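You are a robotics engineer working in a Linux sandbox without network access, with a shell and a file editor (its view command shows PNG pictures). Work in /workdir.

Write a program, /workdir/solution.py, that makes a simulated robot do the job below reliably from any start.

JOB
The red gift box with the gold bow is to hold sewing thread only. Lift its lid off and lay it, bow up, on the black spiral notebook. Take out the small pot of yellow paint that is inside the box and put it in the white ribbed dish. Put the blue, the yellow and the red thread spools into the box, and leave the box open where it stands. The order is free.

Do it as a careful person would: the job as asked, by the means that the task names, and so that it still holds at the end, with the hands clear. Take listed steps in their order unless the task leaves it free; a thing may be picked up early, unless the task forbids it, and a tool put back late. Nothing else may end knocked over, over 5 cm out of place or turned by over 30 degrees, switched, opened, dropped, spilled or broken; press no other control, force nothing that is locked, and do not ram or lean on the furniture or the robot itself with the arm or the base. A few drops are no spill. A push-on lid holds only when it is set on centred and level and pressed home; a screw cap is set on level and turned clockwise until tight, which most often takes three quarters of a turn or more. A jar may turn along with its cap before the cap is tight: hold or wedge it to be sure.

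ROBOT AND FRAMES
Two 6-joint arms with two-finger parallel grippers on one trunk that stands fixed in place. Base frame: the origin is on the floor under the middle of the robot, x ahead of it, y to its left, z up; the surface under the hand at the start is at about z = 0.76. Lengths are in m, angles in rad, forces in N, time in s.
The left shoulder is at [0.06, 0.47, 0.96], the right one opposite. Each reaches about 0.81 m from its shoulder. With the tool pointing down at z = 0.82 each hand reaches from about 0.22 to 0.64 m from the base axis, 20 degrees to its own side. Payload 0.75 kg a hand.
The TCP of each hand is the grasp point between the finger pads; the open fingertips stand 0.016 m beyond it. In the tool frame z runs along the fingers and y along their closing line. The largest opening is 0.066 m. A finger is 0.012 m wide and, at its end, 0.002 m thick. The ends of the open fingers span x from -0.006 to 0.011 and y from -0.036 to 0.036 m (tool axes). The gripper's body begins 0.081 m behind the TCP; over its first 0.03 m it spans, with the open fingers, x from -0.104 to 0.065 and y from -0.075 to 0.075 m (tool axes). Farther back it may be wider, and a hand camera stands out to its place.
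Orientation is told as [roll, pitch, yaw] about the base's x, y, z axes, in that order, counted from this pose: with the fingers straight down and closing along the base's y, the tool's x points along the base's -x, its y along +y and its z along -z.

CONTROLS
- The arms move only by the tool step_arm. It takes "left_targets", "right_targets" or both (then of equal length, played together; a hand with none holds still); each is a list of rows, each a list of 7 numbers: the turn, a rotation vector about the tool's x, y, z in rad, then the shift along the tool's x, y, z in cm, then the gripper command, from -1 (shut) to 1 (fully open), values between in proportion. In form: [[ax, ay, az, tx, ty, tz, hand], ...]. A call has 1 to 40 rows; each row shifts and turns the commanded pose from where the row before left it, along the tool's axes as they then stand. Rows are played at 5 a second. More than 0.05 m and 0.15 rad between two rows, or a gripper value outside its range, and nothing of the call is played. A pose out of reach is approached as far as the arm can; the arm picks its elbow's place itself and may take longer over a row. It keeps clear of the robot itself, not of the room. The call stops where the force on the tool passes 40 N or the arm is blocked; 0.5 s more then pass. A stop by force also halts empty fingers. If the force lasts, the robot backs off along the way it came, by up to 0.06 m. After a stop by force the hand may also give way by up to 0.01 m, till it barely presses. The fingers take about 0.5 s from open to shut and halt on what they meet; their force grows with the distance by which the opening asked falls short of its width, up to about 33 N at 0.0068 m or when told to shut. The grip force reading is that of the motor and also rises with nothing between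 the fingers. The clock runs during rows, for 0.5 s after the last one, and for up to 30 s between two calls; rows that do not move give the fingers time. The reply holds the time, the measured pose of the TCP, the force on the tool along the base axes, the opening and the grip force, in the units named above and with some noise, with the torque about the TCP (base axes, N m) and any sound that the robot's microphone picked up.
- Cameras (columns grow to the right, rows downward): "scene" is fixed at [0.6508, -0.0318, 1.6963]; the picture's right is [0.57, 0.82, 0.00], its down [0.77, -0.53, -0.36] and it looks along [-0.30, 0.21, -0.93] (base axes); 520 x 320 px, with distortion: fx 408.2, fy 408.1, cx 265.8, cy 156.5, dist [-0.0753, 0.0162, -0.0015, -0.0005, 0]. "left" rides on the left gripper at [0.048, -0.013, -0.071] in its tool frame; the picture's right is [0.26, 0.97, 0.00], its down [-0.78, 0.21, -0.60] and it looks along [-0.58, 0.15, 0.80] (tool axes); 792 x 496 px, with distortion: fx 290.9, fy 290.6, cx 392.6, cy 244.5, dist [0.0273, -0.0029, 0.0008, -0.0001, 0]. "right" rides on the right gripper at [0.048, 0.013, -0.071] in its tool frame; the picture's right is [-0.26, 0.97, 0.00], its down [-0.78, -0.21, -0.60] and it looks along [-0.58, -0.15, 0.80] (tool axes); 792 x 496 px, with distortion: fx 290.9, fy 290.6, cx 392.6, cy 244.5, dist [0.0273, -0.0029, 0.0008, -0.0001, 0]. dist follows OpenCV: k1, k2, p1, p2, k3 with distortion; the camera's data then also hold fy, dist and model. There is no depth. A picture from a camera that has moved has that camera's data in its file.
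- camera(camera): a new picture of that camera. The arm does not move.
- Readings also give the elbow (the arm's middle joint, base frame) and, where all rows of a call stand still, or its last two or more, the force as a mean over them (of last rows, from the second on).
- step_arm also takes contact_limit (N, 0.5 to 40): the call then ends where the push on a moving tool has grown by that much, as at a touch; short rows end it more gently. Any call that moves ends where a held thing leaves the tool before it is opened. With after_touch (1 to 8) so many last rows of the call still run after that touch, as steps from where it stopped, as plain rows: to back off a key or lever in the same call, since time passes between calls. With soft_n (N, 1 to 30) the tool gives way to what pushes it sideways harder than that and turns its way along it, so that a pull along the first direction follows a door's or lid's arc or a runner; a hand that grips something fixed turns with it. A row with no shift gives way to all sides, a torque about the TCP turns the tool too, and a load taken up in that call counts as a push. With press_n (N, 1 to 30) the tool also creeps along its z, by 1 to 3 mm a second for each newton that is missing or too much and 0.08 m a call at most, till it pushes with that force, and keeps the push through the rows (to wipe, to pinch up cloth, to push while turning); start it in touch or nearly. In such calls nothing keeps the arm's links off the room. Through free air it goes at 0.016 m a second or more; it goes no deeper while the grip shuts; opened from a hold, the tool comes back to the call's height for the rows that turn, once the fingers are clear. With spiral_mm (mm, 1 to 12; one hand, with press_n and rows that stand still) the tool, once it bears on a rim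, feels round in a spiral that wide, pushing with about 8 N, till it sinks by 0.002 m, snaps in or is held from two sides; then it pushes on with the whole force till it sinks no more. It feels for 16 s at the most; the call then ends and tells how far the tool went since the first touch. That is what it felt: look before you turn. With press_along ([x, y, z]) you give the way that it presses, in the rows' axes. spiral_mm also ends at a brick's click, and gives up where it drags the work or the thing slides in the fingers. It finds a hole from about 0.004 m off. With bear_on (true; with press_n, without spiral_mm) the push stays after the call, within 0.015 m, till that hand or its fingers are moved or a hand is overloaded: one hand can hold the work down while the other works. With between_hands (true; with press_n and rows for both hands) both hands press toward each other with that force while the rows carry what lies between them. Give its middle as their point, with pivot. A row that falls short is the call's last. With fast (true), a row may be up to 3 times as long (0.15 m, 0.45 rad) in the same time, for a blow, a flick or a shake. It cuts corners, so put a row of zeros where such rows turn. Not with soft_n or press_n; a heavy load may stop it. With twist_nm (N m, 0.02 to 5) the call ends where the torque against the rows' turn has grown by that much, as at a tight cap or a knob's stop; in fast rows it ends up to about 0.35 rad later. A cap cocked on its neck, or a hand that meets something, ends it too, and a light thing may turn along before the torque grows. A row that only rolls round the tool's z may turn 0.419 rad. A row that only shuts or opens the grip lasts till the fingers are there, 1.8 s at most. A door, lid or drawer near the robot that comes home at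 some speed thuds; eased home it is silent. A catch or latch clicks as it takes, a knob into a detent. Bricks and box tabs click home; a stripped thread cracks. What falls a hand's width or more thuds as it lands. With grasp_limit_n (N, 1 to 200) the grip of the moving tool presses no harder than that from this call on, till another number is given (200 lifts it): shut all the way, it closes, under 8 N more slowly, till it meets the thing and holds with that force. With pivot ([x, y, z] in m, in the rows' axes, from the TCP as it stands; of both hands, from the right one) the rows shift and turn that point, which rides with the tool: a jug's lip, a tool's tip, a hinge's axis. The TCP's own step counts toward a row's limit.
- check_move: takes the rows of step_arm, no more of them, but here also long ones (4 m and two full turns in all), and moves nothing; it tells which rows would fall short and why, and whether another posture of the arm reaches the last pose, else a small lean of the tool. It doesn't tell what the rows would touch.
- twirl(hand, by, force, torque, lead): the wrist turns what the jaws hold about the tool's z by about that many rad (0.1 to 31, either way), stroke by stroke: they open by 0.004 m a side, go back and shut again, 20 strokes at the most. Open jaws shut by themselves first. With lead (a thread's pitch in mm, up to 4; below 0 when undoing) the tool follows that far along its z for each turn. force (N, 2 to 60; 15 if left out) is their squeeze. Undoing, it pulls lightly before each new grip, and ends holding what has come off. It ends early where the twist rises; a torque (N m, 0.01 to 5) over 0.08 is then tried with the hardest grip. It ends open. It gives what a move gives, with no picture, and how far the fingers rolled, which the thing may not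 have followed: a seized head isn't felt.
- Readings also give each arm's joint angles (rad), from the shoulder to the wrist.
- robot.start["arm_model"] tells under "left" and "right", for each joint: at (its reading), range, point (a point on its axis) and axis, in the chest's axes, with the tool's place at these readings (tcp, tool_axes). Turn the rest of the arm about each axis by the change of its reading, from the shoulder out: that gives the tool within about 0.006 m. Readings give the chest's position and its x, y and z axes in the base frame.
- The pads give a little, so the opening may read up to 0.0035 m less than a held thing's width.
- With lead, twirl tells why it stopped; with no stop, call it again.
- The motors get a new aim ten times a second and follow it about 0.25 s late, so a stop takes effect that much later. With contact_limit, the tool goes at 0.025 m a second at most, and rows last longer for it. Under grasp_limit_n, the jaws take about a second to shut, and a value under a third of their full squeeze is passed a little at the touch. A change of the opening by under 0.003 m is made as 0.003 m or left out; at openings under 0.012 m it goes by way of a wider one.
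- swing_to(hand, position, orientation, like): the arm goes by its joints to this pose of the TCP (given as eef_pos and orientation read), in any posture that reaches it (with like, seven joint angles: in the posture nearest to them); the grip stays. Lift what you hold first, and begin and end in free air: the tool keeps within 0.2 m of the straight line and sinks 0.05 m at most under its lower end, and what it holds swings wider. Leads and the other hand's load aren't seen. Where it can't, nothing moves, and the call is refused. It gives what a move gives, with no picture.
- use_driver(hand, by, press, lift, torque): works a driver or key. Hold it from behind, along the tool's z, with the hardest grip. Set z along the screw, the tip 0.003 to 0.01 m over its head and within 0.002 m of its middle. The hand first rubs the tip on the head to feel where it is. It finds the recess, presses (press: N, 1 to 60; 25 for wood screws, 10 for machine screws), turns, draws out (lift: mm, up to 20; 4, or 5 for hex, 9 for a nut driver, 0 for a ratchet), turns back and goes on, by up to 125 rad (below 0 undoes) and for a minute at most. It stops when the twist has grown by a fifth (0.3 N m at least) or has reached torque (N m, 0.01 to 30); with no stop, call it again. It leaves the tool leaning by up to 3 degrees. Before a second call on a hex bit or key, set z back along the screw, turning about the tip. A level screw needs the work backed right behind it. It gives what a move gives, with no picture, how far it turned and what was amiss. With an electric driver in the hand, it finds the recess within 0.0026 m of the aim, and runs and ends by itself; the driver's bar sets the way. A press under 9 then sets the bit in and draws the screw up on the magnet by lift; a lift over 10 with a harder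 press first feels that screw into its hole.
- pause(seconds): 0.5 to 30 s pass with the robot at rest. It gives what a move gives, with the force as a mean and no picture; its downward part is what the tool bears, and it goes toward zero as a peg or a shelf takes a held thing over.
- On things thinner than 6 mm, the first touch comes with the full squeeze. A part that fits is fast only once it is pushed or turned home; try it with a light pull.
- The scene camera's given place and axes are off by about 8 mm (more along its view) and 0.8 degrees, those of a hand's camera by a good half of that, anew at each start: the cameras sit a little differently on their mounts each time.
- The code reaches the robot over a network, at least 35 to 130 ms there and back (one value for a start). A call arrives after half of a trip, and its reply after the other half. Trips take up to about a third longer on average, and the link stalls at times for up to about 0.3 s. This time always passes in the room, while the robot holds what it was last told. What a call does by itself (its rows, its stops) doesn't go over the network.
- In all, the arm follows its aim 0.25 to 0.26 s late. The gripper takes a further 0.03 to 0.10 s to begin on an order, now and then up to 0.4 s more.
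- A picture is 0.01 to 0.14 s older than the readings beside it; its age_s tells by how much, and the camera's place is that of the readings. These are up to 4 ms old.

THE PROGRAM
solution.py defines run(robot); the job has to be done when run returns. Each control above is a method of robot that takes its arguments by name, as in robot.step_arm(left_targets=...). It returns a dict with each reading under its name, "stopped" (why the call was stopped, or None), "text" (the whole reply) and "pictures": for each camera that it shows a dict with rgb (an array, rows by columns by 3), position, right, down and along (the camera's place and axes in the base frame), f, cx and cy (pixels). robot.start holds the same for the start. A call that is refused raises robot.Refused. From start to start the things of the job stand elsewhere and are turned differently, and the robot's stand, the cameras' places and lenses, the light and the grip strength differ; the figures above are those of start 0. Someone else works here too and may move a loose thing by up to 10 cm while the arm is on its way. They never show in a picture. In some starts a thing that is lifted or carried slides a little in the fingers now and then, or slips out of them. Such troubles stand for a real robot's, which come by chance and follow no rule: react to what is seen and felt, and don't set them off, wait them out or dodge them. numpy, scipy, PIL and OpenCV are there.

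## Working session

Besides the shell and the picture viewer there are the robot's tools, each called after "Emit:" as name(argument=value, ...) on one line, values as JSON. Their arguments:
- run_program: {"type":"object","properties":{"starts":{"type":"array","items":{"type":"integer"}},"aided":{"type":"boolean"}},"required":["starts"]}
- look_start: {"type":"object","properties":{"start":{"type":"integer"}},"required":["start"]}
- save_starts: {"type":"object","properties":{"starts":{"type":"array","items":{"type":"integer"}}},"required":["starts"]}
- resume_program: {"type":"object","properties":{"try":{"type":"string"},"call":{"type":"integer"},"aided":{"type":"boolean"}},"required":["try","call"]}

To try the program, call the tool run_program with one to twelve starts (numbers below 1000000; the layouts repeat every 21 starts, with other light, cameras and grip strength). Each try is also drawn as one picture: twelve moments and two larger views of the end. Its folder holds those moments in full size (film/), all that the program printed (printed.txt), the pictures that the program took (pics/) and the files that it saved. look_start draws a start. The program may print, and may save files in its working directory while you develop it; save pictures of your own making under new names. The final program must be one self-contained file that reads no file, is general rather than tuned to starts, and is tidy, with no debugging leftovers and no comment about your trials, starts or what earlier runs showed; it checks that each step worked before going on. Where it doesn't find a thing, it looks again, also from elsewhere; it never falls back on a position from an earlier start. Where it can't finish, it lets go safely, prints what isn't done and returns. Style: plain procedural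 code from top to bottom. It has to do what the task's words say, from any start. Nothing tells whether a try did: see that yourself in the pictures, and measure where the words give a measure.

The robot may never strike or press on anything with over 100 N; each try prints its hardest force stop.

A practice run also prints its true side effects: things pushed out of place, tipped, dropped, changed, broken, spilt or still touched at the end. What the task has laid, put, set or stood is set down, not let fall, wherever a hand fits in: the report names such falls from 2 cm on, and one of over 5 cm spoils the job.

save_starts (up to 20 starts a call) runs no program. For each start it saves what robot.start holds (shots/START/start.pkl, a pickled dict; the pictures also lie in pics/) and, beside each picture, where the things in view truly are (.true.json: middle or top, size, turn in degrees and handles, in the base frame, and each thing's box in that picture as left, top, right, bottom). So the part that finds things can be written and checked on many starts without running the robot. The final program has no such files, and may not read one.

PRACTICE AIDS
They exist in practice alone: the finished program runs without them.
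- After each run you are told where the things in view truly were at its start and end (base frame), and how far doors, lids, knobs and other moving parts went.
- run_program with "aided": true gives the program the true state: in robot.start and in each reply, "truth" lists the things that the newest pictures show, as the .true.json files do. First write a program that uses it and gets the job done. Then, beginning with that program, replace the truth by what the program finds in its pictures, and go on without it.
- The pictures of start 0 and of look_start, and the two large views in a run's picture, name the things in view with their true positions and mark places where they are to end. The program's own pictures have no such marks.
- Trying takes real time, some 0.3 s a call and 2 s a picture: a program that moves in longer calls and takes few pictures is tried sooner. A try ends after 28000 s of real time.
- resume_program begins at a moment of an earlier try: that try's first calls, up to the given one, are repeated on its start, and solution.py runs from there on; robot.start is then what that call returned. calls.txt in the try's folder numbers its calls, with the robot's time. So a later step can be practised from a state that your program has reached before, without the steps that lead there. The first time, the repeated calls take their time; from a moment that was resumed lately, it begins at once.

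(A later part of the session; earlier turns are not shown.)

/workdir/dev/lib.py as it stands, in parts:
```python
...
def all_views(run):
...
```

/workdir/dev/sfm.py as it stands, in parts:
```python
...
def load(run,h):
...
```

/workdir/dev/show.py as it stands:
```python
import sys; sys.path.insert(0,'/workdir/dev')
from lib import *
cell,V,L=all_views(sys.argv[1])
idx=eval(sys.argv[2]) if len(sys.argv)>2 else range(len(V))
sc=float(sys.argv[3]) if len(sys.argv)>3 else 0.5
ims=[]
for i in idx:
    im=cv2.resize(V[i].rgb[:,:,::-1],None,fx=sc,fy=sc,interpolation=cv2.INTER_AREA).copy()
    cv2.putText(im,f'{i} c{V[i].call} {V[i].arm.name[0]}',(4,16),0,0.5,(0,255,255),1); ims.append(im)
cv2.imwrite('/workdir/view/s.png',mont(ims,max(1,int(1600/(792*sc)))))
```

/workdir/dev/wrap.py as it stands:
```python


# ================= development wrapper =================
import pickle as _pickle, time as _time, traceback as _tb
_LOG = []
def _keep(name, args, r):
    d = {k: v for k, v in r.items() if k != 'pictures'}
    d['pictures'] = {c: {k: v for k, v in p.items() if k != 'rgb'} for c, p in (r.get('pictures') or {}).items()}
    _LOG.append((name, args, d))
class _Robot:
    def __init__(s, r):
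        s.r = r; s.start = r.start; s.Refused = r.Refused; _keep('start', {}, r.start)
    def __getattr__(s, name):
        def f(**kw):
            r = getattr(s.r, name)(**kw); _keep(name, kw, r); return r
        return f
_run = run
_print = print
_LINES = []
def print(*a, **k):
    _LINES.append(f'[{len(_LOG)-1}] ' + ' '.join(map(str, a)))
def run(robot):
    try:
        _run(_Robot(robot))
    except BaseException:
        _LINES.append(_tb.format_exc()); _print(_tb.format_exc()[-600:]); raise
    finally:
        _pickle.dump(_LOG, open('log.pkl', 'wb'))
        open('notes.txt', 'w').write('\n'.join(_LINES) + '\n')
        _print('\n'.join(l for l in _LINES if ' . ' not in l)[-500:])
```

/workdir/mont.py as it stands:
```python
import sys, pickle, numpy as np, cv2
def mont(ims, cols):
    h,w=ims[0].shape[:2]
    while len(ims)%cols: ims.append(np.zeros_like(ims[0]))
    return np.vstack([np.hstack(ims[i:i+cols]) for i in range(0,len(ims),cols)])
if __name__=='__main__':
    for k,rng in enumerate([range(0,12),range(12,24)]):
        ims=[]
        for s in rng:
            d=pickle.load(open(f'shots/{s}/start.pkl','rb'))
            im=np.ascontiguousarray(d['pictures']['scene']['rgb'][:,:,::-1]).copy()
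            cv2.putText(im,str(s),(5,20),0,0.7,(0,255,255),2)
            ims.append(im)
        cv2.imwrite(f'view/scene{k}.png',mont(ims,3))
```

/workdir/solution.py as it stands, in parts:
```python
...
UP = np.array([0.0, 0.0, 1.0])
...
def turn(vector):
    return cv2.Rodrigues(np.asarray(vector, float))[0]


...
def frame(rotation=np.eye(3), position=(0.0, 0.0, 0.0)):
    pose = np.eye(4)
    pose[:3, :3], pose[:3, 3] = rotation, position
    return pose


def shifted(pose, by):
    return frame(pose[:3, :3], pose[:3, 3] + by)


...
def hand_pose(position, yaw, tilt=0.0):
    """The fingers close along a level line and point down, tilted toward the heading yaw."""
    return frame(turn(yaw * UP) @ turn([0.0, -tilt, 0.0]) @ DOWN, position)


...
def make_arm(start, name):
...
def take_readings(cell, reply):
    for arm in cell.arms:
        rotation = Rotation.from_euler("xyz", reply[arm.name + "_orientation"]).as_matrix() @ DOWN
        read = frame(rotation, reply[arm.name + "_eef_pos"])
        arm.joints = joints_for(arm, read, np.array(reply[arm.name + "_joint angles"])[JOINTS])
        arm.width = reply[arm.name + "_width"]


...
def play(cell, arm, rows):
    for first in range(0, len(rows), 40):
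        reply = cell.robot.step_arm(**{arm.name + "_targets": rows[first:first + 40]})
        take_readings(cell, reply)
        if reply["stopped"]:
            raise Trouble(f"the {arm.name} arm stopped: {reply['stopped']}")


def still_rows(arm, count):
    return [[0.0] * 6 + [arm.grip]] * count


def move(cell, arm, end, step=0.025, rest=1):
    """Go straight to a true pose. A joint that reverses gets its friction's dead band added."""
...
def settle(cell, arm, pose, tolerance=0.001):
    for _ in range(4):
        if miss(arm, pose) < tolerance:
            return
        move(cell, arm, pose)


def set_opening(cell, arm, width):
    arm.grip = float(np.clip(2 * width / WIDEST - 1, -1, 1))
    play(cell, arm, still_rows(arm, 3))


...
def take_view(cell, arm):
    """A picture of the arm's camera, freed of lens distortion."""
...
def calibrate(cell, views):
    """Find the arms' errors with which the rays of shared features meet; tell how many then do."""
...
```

View /workdir/view/s.png

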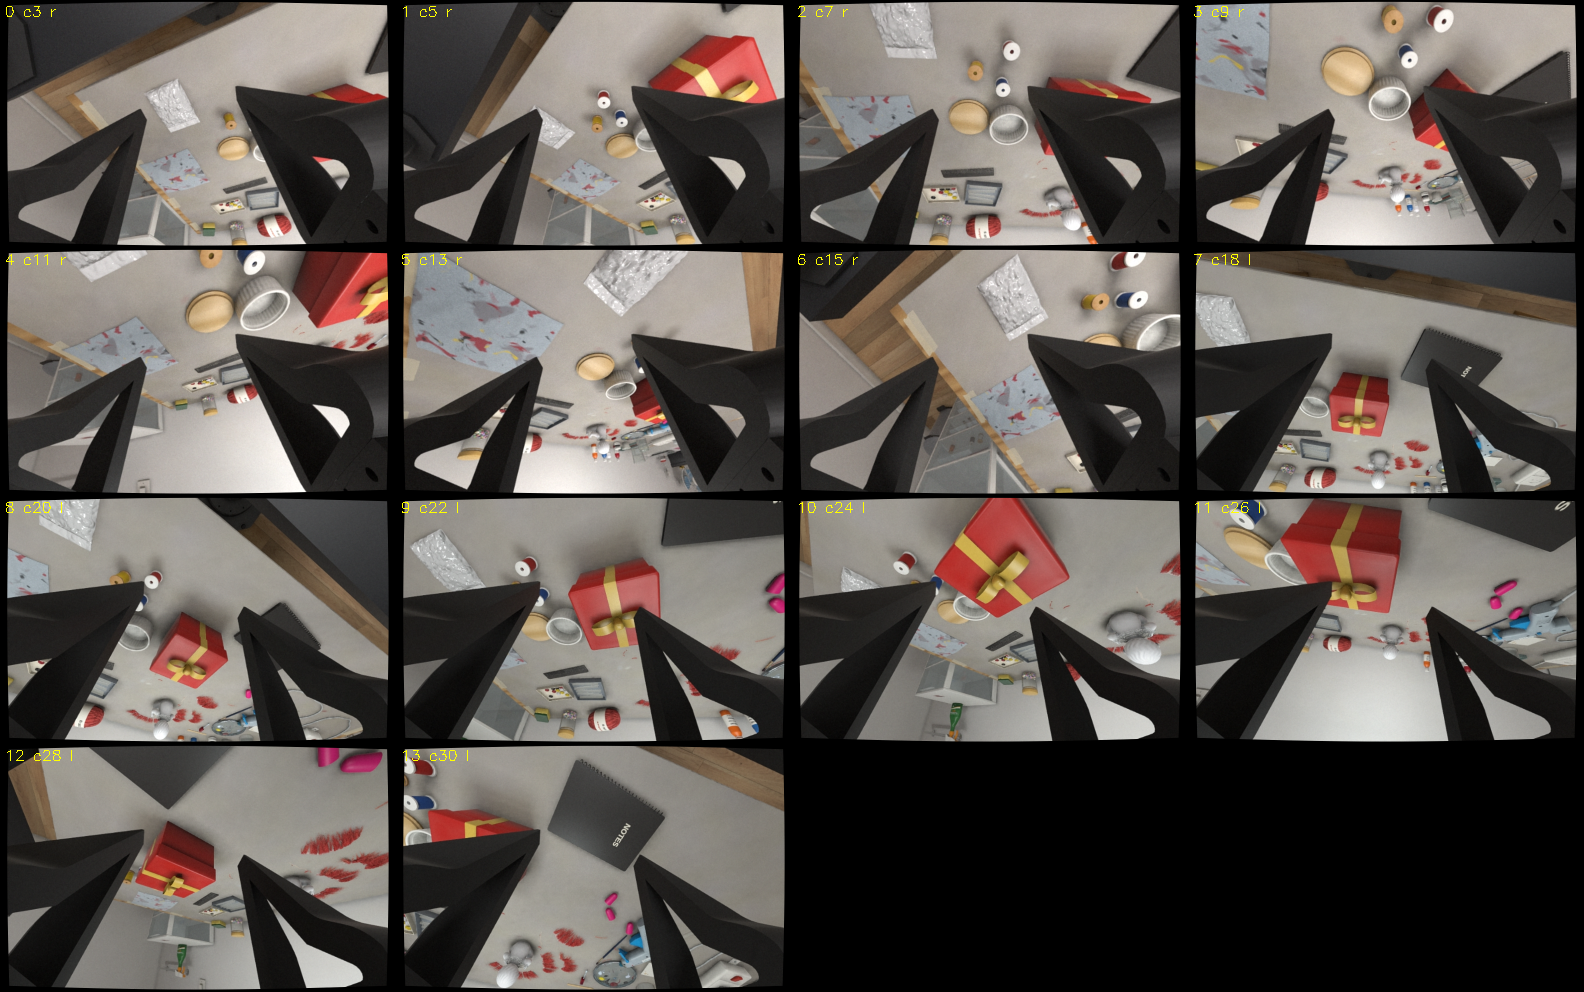

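```bash
cd /workdir && cat > dev/exp_data.py <<'E'
SURVEY = [((0.24, 0.14, 1.03), 0, 0), ((0.30, 0.00, 1.02), -25, 0), ((0.40, 0.10, 1.00), 25, 0), ((0.46, 0.14, 0.98), 55, 12),
          ((0.40, 0.16, 0.96), 5, 28), ((0.42, 0.32, 0.96), 65, 15), ((0.36, 0.30, 1.02), -10, -10)]

def survey_pose(arm, position, yaw, tilt):
    return hand_pose(np.multiply(position, [1, arm.side, 1]), -arm.side * np.radians(yaw), np.radians(tilt))

def fit_reach(arm, p, yaw, t0=0.0):
    for t in np.radians(np.arange(0, 60, 2)):
        P = hand_pose(p, yaw, t + t0)
        if np.linalg.norm(P[:3, 3] - 0.2 * P[:3, 2] - arm.shoulder) < 0.585: return P
    return P

def run(robot):
    cell = SimpleNamespace(robot=robot, arms=[make_arm(robot.start, n) for n in ('left', 'right')], random=np.random.default_rng(0))
    take_readings(cell, robot.start)
    left, right = cell.arms
    views = []
    move(cell, left, survey_pose(left, (0.26, 0.40, 1.03), 0, 0))
    for arm in (right, left):
        for s in SURVEY:
            move(cell, arm, survey_pose(arm, *s), step=0.04, rest=4)
            views.append(take_view(cell, arm))
        if arm is right: move(cell, arm, survey_pose(arm, (0.26, 0.40, 1.03), 0, 0), step=0.04)
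    print(calibrate(cell, views))
    T = [t for n, a, d in _LOG if d.get('truth') for t in d['truth'] if 'centre' in t]
    get = lambda n: np.array([t['centre'] for t in T if t['name'] == n][-1])
    lid, book, dish = get('box lid'), get('sketchbook'), get('bead dish')
    byaw = np.radians([t['yaw'] for t in T if t['name'] == 'sketchbook'][-1])
    spools = {tuple(np.round(t['centre'], 2)): np.array(t['centre']) for t in T if t['name'] == 'thread spool'}
    top = fit_reach(left, [*lid[:2], 0.93], -np.pi / 2)
    move(cell, left, shifted(top, 0.03 * UP), rest=4); take_view(cell, left)
    set_opening(cell, left, 0.043)
    move(cell, left, top, rest=4); take_view(cell, left)
    g = shifted(top, -0.049 * UP)
    move(cell, left, g, step=0.012); settle(cell, left, g); play(cell, left, still_rows(left, 2)); take_view(cell, left)
    set_opening(cell, left, 0); print('w', left.width)
    move(cell, left, top, step=0.008, rest=4); take_view(cell, left)
    dyaw = (byaw + np.pi / 4) % (np.pi / 2) - np.pi / 4
    P = frame(turn(dyaw * UP) @ top[:3, :3], [*book[:2], 0.93])
    move(cell, left, P, rest=4); take_view(cell, left)
    P = shifted(P, -0.106 * UP)
    move(cell, left, P, step=0.012); settle(cell, left, P)
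    set_opening(cell, left, 0.043)
    move(cell, left, shifted(P, 0.07 * UP), rest=4); take_view(cell, left)
    set_opening(cell, left, 0.066)
    move(cell, left, shifted(P, 0.16 * UP), rest=4); take_view(cell, left)
    for z, yaw in ((0.97, 0), (0.90, 0), (0.92, -np.pi / 2), (0.98, -0.7)):
        move(cell, left, fit_reach(left, [*lid[:2], z], yaw), rest=4); take_view(cell, left)
    move(cell, left, survey_pose(left, (0.26, 0.40, 1.03), 0, 0), step=0.04)
    for p in list(spools.values())[:3] + [dish]:
        yaw = np.arctan2(*(p - right.shoulder)[1::-1])
        move(cell, right, fit_reach(right, [*p[:2], 0.92], yaw), rest=4); take_view(cell, right)
E
cat src/*.py dev/exp_data.py dev/wrap.py > solution.py; python - <<'E'
import pickle
L=pickle.load(open('/workdir/runs/008_start2/log.pkl','rb'))
d=[x for x in L if x[0]=='camera'][0][2]; print(type(d['truth']), d['truth'][:2] if isinstance(d['truth'],list) else list(d['truth']))
E
```

```text
<class 'list'> [{'name': 'box lid', 'centre': [0.5, 0.1, 0.857], 'size': [0.139, 0.139, 0.052], 'yaw': -90.0, 'tilt': 0, 'foot_top_z': [0.831, 0.883]}, {'name': 'sketchbook', 'centre': [0.364, 0.314, 0.766], 'size': [0.155, 0.21, 0.013], 'yaw': -10.0, 'tilt': 0, 'foot_top_z': [0.76, 0.773]}]
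```

Emit:
run_program(starts=[1,8,12,17,19,11], aided=true)

```text
start 1: the program ran to its end; ended at 136 s after 70 calls; force stops 0; side effects: none; picture: runs/009_start1/film.png
truly, at the start (base frame, m): box lid middle [0.55, 0.15, 0.857], turned -90.0 degrees; sketchbook middle [0.421, 0.377, 0.766], turned -113.0 degrees; bead dish top [0.6, 0.01, 0.768], turned -90.0 degrees; thread spool middle [0.45, -0.084, 0.781], turned 9.0 degrees; thread spool middle [0.504, -0.118, 0.781], turned 70.0 degrees; thread spool middle [0.321, -0.045, 0.781], turned -13.0 degrees; spare gift box middle [0.55, 0.15, 0.808], turned -90.0 degrees; moss bag middle [0.389, -0.2, 0.77]; silicone finger cap middle [0.598, 0.457, 0.767], turned 161.0 degrees; bead dish middle [0.6, 0.01, 0.783], turned -90.0 degrees; silicone finger cap middle [0.65, 0.473, 0.767], turned -137.0 degrees; display base middle [0.6, -0.085, 0.766], turned -90.0 degrees
truly, at the end (base frame, m): box lid middle [0.414, 0.378, 0.799], turned -115.0 degrees; sketchbook middle [0.421, 0.377, 0.766], turned -113.0 degrees; yellow paint pot middle [0.544, 0.15, 0.785], turned -91.0 degrees; bead dish top [0.6, 0.01, 0.768], turned -90.0 degrees; thread spool middle [0.45, -0.084, 0.781], turned 9.0 degrees; spare box top [0.543, 0.15, 0.764], turned -91.0 degrees; thread spool middle [0.504, -0.118, 0.781], turned 70.0 degrees; thread spool middle [0.321, -0.045, 0.781], turned -13.0 degrees; bead dish middle [0.6, 0.01, 0.783], turned -90.0 degrees; display base middle [0.6, -0.085, 0.766], turned -90.0 degrees; yellow paint pot lid middle [0.544, 0.15, 0.805], turned -91.0 degrees; spare gift box middle [0.543, 0.15, 0.808], turned -91.0 degrees; glue trimming middle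 [0.752, 0.138, 0.761], its own corners [[0.738, 0.15, 0.761], [0.753, 0.132, 0.761], [0.764, 0.13, 0.761], [0.766, 0.137, 0.761]], 100% lying open; glue trimming middle [0.782, 0.164, 0.761], its own corners [[0.779, 0.167, 0.761], [0.779, 0.16, 0.761], [0.785, 0.156, 0.761], [0.785, 0.171, 0.761]], 100% lying open; yarn comb middle [0.82, -0.09, 0.762], turned -82.0 degrees; spare glue stick middle [0.878, -0.035, 0.768], turned -95.0 degrees
truly, parts that move: glue gun trigger turns from 0 (shut) to 17 (open) degrees: -0 at the start, -0 to -0 on the way, -0 at the end; doll head turns from 0 (shut) to 90 (open) degrees: 0 at the start, 0 to 0 on the way, 0 at the end; loaded glue stick slides from 0 (shut) to 110 (open) mm: 0 at the start, 0 to 0 on the way, 0 at the end
[30] 361
[40] w 0.0154

start 8: the program ran to its end; ended at 134 s after 75 calls; force stops 0; side effects: none; picture: runs/009_start8/film.png
truly, at the start (base frame, m): box lid middle [0.5, 0.1, 0.857], turned -90.0 degrees; sketchbook middle [0.508, 0.271, 0.766], turned 89.0 degrees; bead dish top [0.528, -0.025, 0.768], turned 90.0 degrees; thread spool middle [0.383, -0.052, 0.781], turned -65.0 degrees; thread spool middle [0.483, -0.214, 0.781], turned 178.0 degrees; thread spool middle [0.403, 0.039, 0.781], turned -103.0 degrees; moss bag middle [0.339, -0.25, 0.77]; spare gift box middle [0.5, 0.1, 0.808], turned -90.0 degrees; bead dish middle [0.528, -0.025, 0.783], turned 90.0 degrees; display base middle [0.55, -0.135, 0.766], turned -90.0 degrees
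truly, at the end (base frame, m): box lid middle [0.509, 0.272, 0.799], turned -92.0 degrees; sketchbook middle [0.508, 0.271, 0.766], turned 89.0 degrees; yellow paint pot middle [0.491, 0.101, 0.785], turned -91.0 degrees; bead dish top [0.528, -0.025, 0.768], turned 90.0 degrees; thread spool middle [0.383, -0.052, 0.781], turned -65.0 degrees; spare box top [0.492, 0.102, 0.764], turned -91.0 degrees; thread spool middle [0.403, 0.039, 0.781], turned -103.0 degrees; bead dish middle [0.528, -0.025, 0.783], turned 90.0 degrees; yellow paint pot lid middle [0.491, 0.101, 0.805], turned -91.0 degrees; spare gift box middle [0.492, 0.102, 0.808], turned -91.0 degrees; display base middle [0.55, -0.135, 0.766], turned -90.0 degrees; glue trimming middle [0.702, 0.088, 0.761], its own corners [[0.688, 0.1, 0.761], [0.703, 0.082, 0.761], [0.714, 0.08, 0.761], [0.716, 0.087, 0.761]], 100% lying open; yarn comb middle [0.77, -0.14, 0.762], turned -82.0 degrees; moss bag middle [0.339, -0.25, 0.77]; spare glue stick middle [0.828, -0.085, 0.768], turned -95.0 degrees; spare glue stick middle [0.841, -0.085, 0.768], turned -95.0 degrees
truly, parts that move: doll head turns from 0 (shut) to 90 (open) degrees: 0 at the start, 0 to 0 on the way, 0 at the end; glue gun trigger turns from 0 (shut) to 17 (open) degrees: -0 at the start, -0 to -0 on the way, -0 at the end; doll left arm turns from 0 (shut) to 60 (open) degrees: -0 at the start, -0 to -0 on the way, -0 at the end; doll right arm turns from 0 (shut) to 60 (open) degrees: -0 at the start, -0 to -0 on the way, -0 at the end
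[30] 431
[43] w 0.0149

start 12: the program ran to its end; ended at 138 s after 72 calls; force stops 0; side effects: none; picture: runs/009_start12/film.png
truly, at the start (base frame, m): box lid middle [0.5, 0.1, 0.857], turned -90.0 degrees; sketchbook middle [0.547, 0.283, 0.766], turned -86.0 degrees; bead dish top [0.55, -0.04, 0.768], turned -90.0 degrees; thread spool middle [0.435, -0.017, 0.781], turned -34.0 degrees; thread spool middle [0.516, -0.24, 0.781], turned 17.0 degrees; thread spool middle [0.376, 0.057, 0.781], turned 67.0 degrees; spare gift box middle [0.5, 0.1, 0.808], turned -90.0 degrees; moss bag middle [0.339, -0.25, 0.77]; bead dish middle [0.55, -0.04, 0.783], turned -90.0 degrees; display base middle [0.55, -0.135, 0.766], turned -90.0 degrees; silicone finger cap middle [0.548, 0.407, 0.767], turned 161.0 degrees
truly, at the end (base frame, m): box lid middle [0.545, 0.284, 0.799], turned -89.0 degrees; sketchbook middle [0.547, 0.283, 0.766], turned -86.0 degrees; yellow paint pot middle [0.497, 0.1, 0.785], turned -92.0 degrees; bead dish top [0.55, -0.04, 0.768], turned -90.0 degrees; thread spool middle [0.435, -0.017, 0.781], turned -34.0 degrees; spare box top [0.497, 0.101, 0.764], turned -93.0 degrees; thread spool middle [0.516, -0.24, 0.781], turned 17.0 degrees; thread spool middle [0.376, 0.057, 0.781], turned 67.0 degrees; bead dish middle [0.55, -0.04, 0.783], turned -90.0 degrees; display base middle [0.55, -0.135, 0.766], turned -90.0 degrees; yellow paint pot lid middle [0.497, 0.1, 0.805], turned -92.0 degrees; spare gift box middle [0.497, 0.101, 0.808], turned -93.0 degrees; glue trimming middle [0.702, 0.088, 0.761], its own corners [[0.688, 0.1, 0.761], [0.703, 0.082, 0.761], [0.714, 0.08, 0.761], [0.716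, 0.087, 0.761]], 100% lying open; glue trimming middle [0.732, 0.114, 0.761], its own corners [[0.729, 0.117, 0.761], [0.729, 0.11, 0.761], [0.735, 0.106, 0.761], [0.735, 0.121, 0.761]], 100% lying open; yarn comb middle [0.77, -0.14, 0.762], turned -82.0 degrees; spare glue stick middle [0.828, -0.085, 0.768], turned -95.0 degrees
truly, parts that move: doll head turns from 0 (shut) to 90 (open) degrees: 0 at the start, 0 to 0 on the way, 0 at the end; glue gun trigger turns from 0 (shut) to 17 (open) degrees: -0 at the start, -0 to -0 on the way, -0 at the end; glue gun switch slides from 0 (shut) to 8 (open) mm: 8 at the start, 8 to 8 on the way, 8 at the end; glue gun stand turns from 70 (shut) to 0 (open) degrees: 0 at the start, 0 to 0 on the way, 0 at the end; doll right arm turns from 0 (shut) to 60 (open) degrees: -0 at the start, -0 to -0 on the way, -0 at the end
[30] 252
[43] w 0.0156

start 17: the program ran to its end; ended at 129 s after 71 calls; force stops 0; side effects: none; picture: runs/009_start17/film.png
truly, at the start (base frame, m): box lid middle [0.5, 0.1, 0.857], turned -90.0 degrees; sketchbook middle [0.44, 0.277, 0.766], turned -79.0 degrees; bead dish top [0.631, 0.066, 0.768], turned 103.0 degrees; thread spool middle [0.326, 0.018, 0.781], turned -120.0 degrees; thread spool middle [0.44, -0.039, 0.781], turned 48.0 degrees; thread spool middle [0.329, 0.078, 0.781], turned 86.0 degrees; silicone finger cap middle [0.548, 0.407, 0.767], turned 161.0 degrees; moss bag middle [0.339, -0.25, 0.77]; spare gift box middle [0.5, 0.1, 0.808], turned -90.0 degrees; silicone finger cap middle [0.6, 0.423, 0.767], turned -137.0 degrees; display base middle [0.55, -0.135, 0.766], turned -90.0 degrees; silicone finger cap middle [0.63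, 0.501, 0.767], turned -161.0 degrees; bead dish middle [0.631, 0.066, 0.783], turned 103.0 degrees; yarn end middle [0.712, 0.44, 0.761], its own corners [[0.702, 0.458, 0.761], [0.716, 0.419, 0.761], [0.719, 0.42, 0.761], [0.713, 0.447, 0.761]], 100% lying open; glue gun trigger middle [0.663, 0.549, 0.777], turned to -0.0 degrees (shut 0.0, open 17.0); yarn hair strip middle [0.753, 0.336, 0.761], its own corners [[0.742, 0.392, 0.761], [0.72, 0.307, 0.761], [0.785, 0.31, 0.761], [0.79, 0.367, 0.761]], 100% lying open
truly, at the end (base frame, m): box lid middle [0.437, 0.278, 0.799], turned -84.0 degrees; sketchbook middle [0.44, 0.277, 0.766], turned -79.0 degrees; yellow paint pot middle [0.501, 0.102, 0.785], turned -93.0 degrees; bead dish top [0.631, 0.066, 0.768], turned 103.0 degrees; thread spool middle [0.326, 0.018, 0.781], turned -120.0 degrees; spare box top [0.499, 0.102, 0.764], turned -93.0 degrees; thread spool middle [0.44, -0.039, 0.781], turned 48.0 degrees; thread spool middle [0.329, 0.078, 0.781], turned 86.0 degrees; bead dish middle [0.631, 0.066, 0.783], turned 103.0 degrees; yellow paint pot lid middle [0.501, 0.102, 0.805], turned -93.0 degrees; spare gift box middle [0.499, 0.102, 0.808], turned -93.0 degrees; glue trimming middle [0.732, 0.114, 0.761], its own corners [[0.729, 0.117, 0.761], [0.729, 0.11, 0.761], [0.735, 0.106, 0.761], [0.735, 0.121, 0.761]], 100% lying open; display base middle [0.55, -0.135, 0.766], turned -90.0 degrees; doll head middle [0.852, 0.2, 0.86], turned to 0.0 degrees (shut 0.0, open 90.0); yarn comb middle [0.77, -0.14, 0.762], turned -82.0 degrees; spare glue stick middle [0.828, -0.085, 0.768], turned -95.0 degrees
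truly, parts that move: glue gun trigger turns from 0 (shut) to 17 (open) degrees: -0 at the start, -0 to -0 on the way, -0 at the end; doll head turns from 0 (shut) to 90 (open) degrees: 0 at the start, 0 to 0 on the way, 0 at the end; doll right arm turns from 0 (shut) to 60 (open) degrees: -0 at the start, -0 to -0 on the way, -0 at the end
[30] 290
[40] w 0.0161

start 19: the program ran to its end; ended at 130 s after 68 calls; force stops 0; side effects: none; picture: runs/009_start19/film.png
truly, at the start (base frame, m): box lid middle [0.5, 0.1, 0.857], turned -90.0 degrees; sketchbook middle [0.473, 0.282, 0.766], turned -88.0 degrees; bead dish top [0.42, -0.053, 0.768], turned -86.0 degrees; thread spool middle [0.393, 0.089, 0.781], turned -80.0 degrees; thread spool middle [0.342, -0.168, 0.781], turned 86.0 degrees; thread spool middle [0.292, 0.045, 0.781], turned -60.0 degrees; bead dish middle [0.42, -0.053, 0.783], turned -86.0 degrees; moss bag middle [0.339, -0.25, 0.77]; spare gift box middle [0.5, 0.1, 0.808], turned -90.0 degrees; display base middle [0.55, -0.135, 0.766], turned -90.0 degrees
truly, at the end (base frame, m): box lid middle [0.477, 0.282, 0.799], turned -90.0 degrees; sketchbook middle [0.473, 0.282, 0.766], turned -88.0 degrees; yellow paint pot middle [0.501, 0.102, 0.785], turned -91.0 degrees; bead dish top [0.42, -0.053, 0.768], turned -86.0 degrees; thread spool middle [0.393, 0.089, 0.781], turned -80.0 degrees; spare box top [0.503, 0.102, 0.764], turned -91.0 degrees; thread spool middle [0.342, -0.168, 0.781], turned 86.0 degrees; thread spool middle [0.292, 0.045, 0.781], turned -60.0 degrees; bead dish middle [0.42, -0.053, 0.783], turned -86.0 degrees; yellow paint pot lid middle [0.501, 0.102, 0.805], turned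 -91.0 degrees; spare gift box middle [0.503, 0.102, 0.808], turned -91.0 degrees; display base middle [0.55, -0.135, 0.766], turned -90.0 degrees; moss bag middle [0.339, -0.25, 0.77]; glue trimming middle [0.702, 0.088, 0.761], its own corners [[0.688, 0.101, 0.761], [0.703, 0.082, 0.761], [0.714, 0.08, 0.761], [0.715, 0.087, 0.761]], 100% lying open; silicone finger cap middle [0.548, 0.408, 0.767], turned 161.0 degrees; yarn comb middle [0.77, -0.14, 0.762], turned -82.0 degrees
truly, parts that move: doll head turns from 0 (shut) to 90 (open) degrees: 0 at the start, 0 to 0 on the way, 0 at the end; glue gun trigger turns from 0 (shut) to 17 (open) degrees: -0 at the start, -0 to -0 on the way, -0 at the end; glue gun stand turns from 70 (shut) to 0 (open) degrees: 0 at the start, 0 to 0 on the way, 0 at the end
[30] 128
[40] w 0.0155

start 11: the program ran to its end; ended at 141 s after 74 calls; force stops 0; side effects: none; picture: runs/009_start11/film.png
truly, at the start (base frame, m): box lid middle [0.5, 0.1, 0.857], turned -90.0 degrees; sketchbook middle [0.393, 0.323, 0.766], turned -102.0 degrees; bead dish top [0.55, -0.04, 0.768], turned -90.0 degrees; thread spool middle [0.333, 0.007, 0.781], turned 55.0 degrees; thread spool middle [0.374, -0.092, 0.781], turned -115.0 degrees; thread spool middle [0.25, -0.035, 0.781], turned 32.0 degrees; spare gift box middle [0.5, 0.1, 0.808], turned -90.0 degrees; moss bag middle [0.339, -0.25, 0.77]; bead dish middle [0.55, -0.04, 0.783], turned -90.0 degrees; display base middle [0.55, -0.135, 0.766], turned -90.0 degrees; silicone finger cap middle [0.548, 0.408, 0.767], turned 161.0 degrees
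truly, at the end (base frame, m): box lid middle [0.394, 0.324, 0.799], turned -105.0 degrees; sketchbook middle [0.393, 0.323, 0.766], turned -102.0 degrees; yellow paint pot middle [0.5, 0.102, 0.785], turned -92.0 degrees; bead dish top [0.55, -0.04, 0.768], turned -90.0 degrees; thread spool middle [0.333, 0.007, 0.781], turned 55.0 degrees; spare box top [0.5, 0.102, 0.764], turned -92.0 degrees; thread spool middle [0.374, -0.092, 0.781], turned -115.0 degrees; thread spool middle [0.25, -0.035, 0.781], turned 32.0 degrees; bead dish middle [0.55, -0.04, 0.783], turned -90.0 degrees; display base middle [0.55, -0.135, 0.766], turned -90.0 degrees; yellow paint pot lid middle [0.5, 0.102, 0.805], turned -92.0 degrees; spare gift box middle [0.5, 0.102, 0.808], turned -92.0 degrees; glue trimming middle [0.702, 0.088, 0.761], its own corners [[0.688, 0.101, 0.761], [0.703, 0.082, 0.761], [0.714, 0.08, 0.761], [0.715, 0.087, 0.761]], 100% lying open; glue trimming middle [0.732, 0.114, 0.761], its own corners [[0.729, 0.118, 0.761], [0.729, 0.11, 0.761], [0.735, 0.106, 0.761], [0.735, 0.121, 0.761]], 100% lying open; yarn comb middle [0.77, -0.14, 0.762], turned -82.0 degrees; spare glue stick middle [0.828, -0.085, 0.768], turned -95.0 degrees
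truly, parts that move: doll head turns from 0 (shut) to 90 (open) degrees: 0 at the start, 0 to 0 on the way, 0 at the end; glue gun trigger turns from 0 (shut) to 17 (open) degrees: -0 at the start, -0 to -0 on the way, -0 at the end; glue gun switch slides from 0 (shut) to 8 (open) mm: 8 at the start, 8 to 8 on the way, 8 at the end; loaded glue stick slides from 0 (shut) to 110 (open) mm: 0 at the start, 0 to 0 on the way, 0 at the end
[30] 271
[42] w 0.0159
```

```bash
cd /workdir && python dev/show.py 009_start8 "range(14,29)" 0.5
```

```text
(no output)
```

View /workdir/view/s.png

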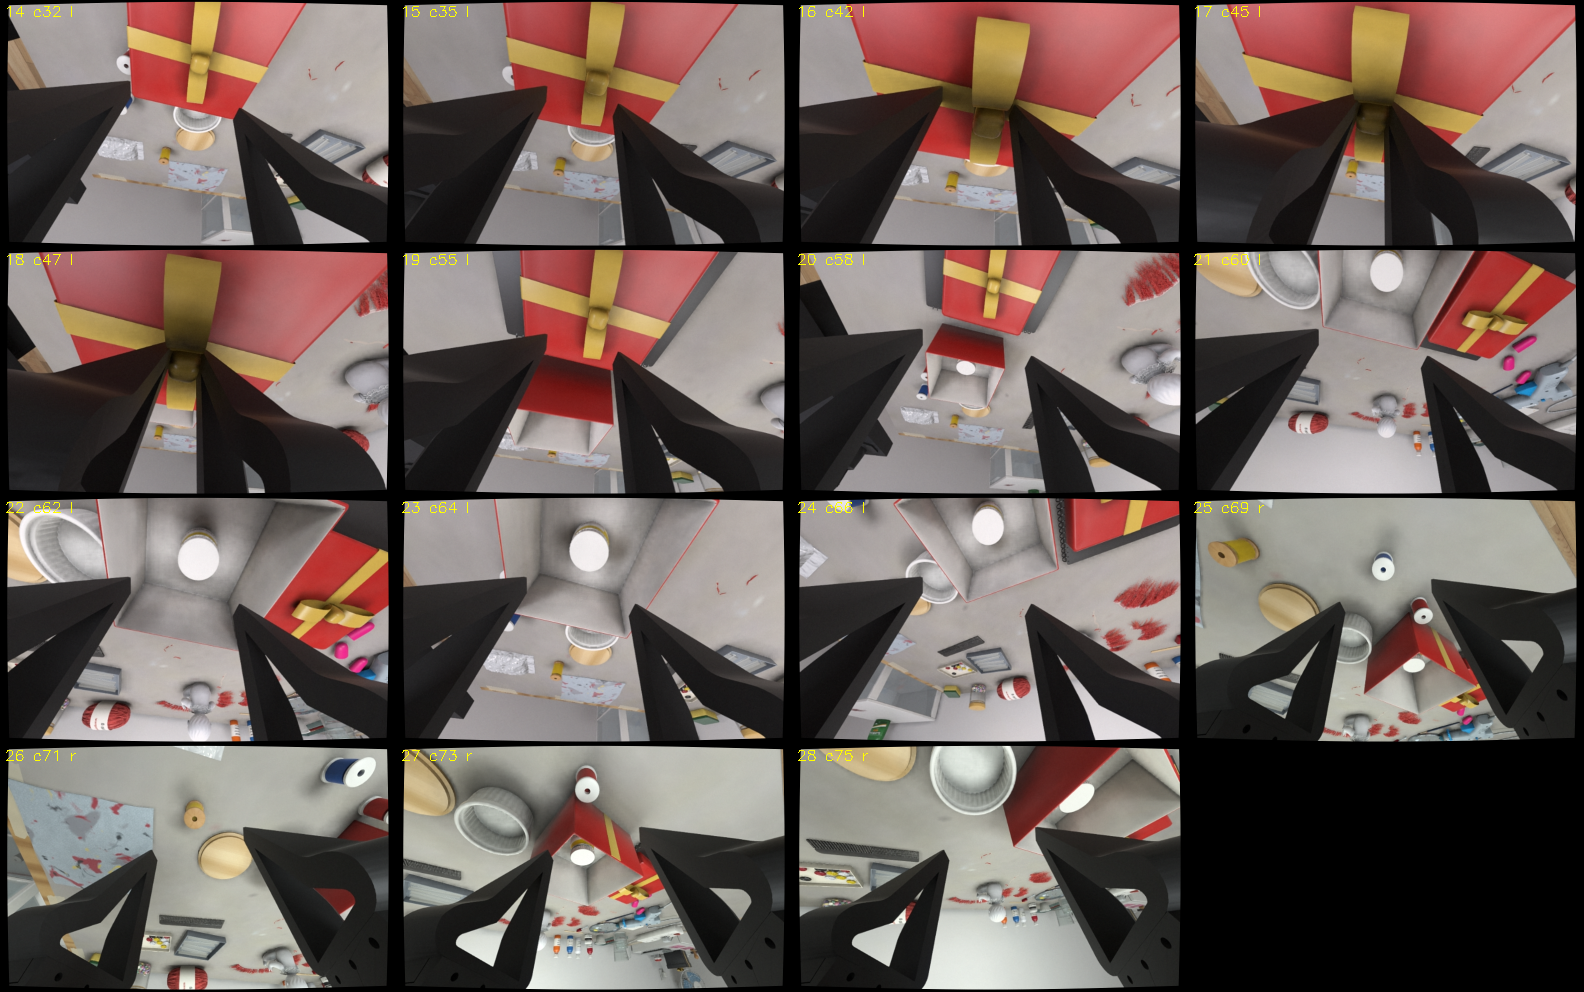

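```bash
cd /workdir && cat > dev/crop.py <<'E'
import sys; sys.path.insert(0,'/workdir/dev')
from lib import *
def crop(im,c,r,out=260):
    M=np.array([[2*r/out,0,c[0]-r],[0,2*r/out,c[1]-r]],float)
    return cv2.warpAffine(np.ascontiguousarray(im),M,(out,out),flags=cv2.INTER_CUBIC|cv2.WARP_INVERSE_MAP)
if __name__=='__main__':
    cell,V,L=all_views('009_start8')
    C=[(22,(395,115),75),(23,(385,100),75),(25,(78,110),65),(25,(378,135),50),(26,(390,138),50),(26,(700,55),65),(27,(372,80),50),(27,(185,145),95),(28,(350,60),100),(22,(230,230),60),(23,(450,250),60),(21,(740,110),110)]
    cv2.imwrite('/workdir/view/s.png',mont([crop(V[i].rgb[:,:,::-1],c,r) for i,c,r in C],6))
E
python dev/crop.py
```

```text
(no output)
```

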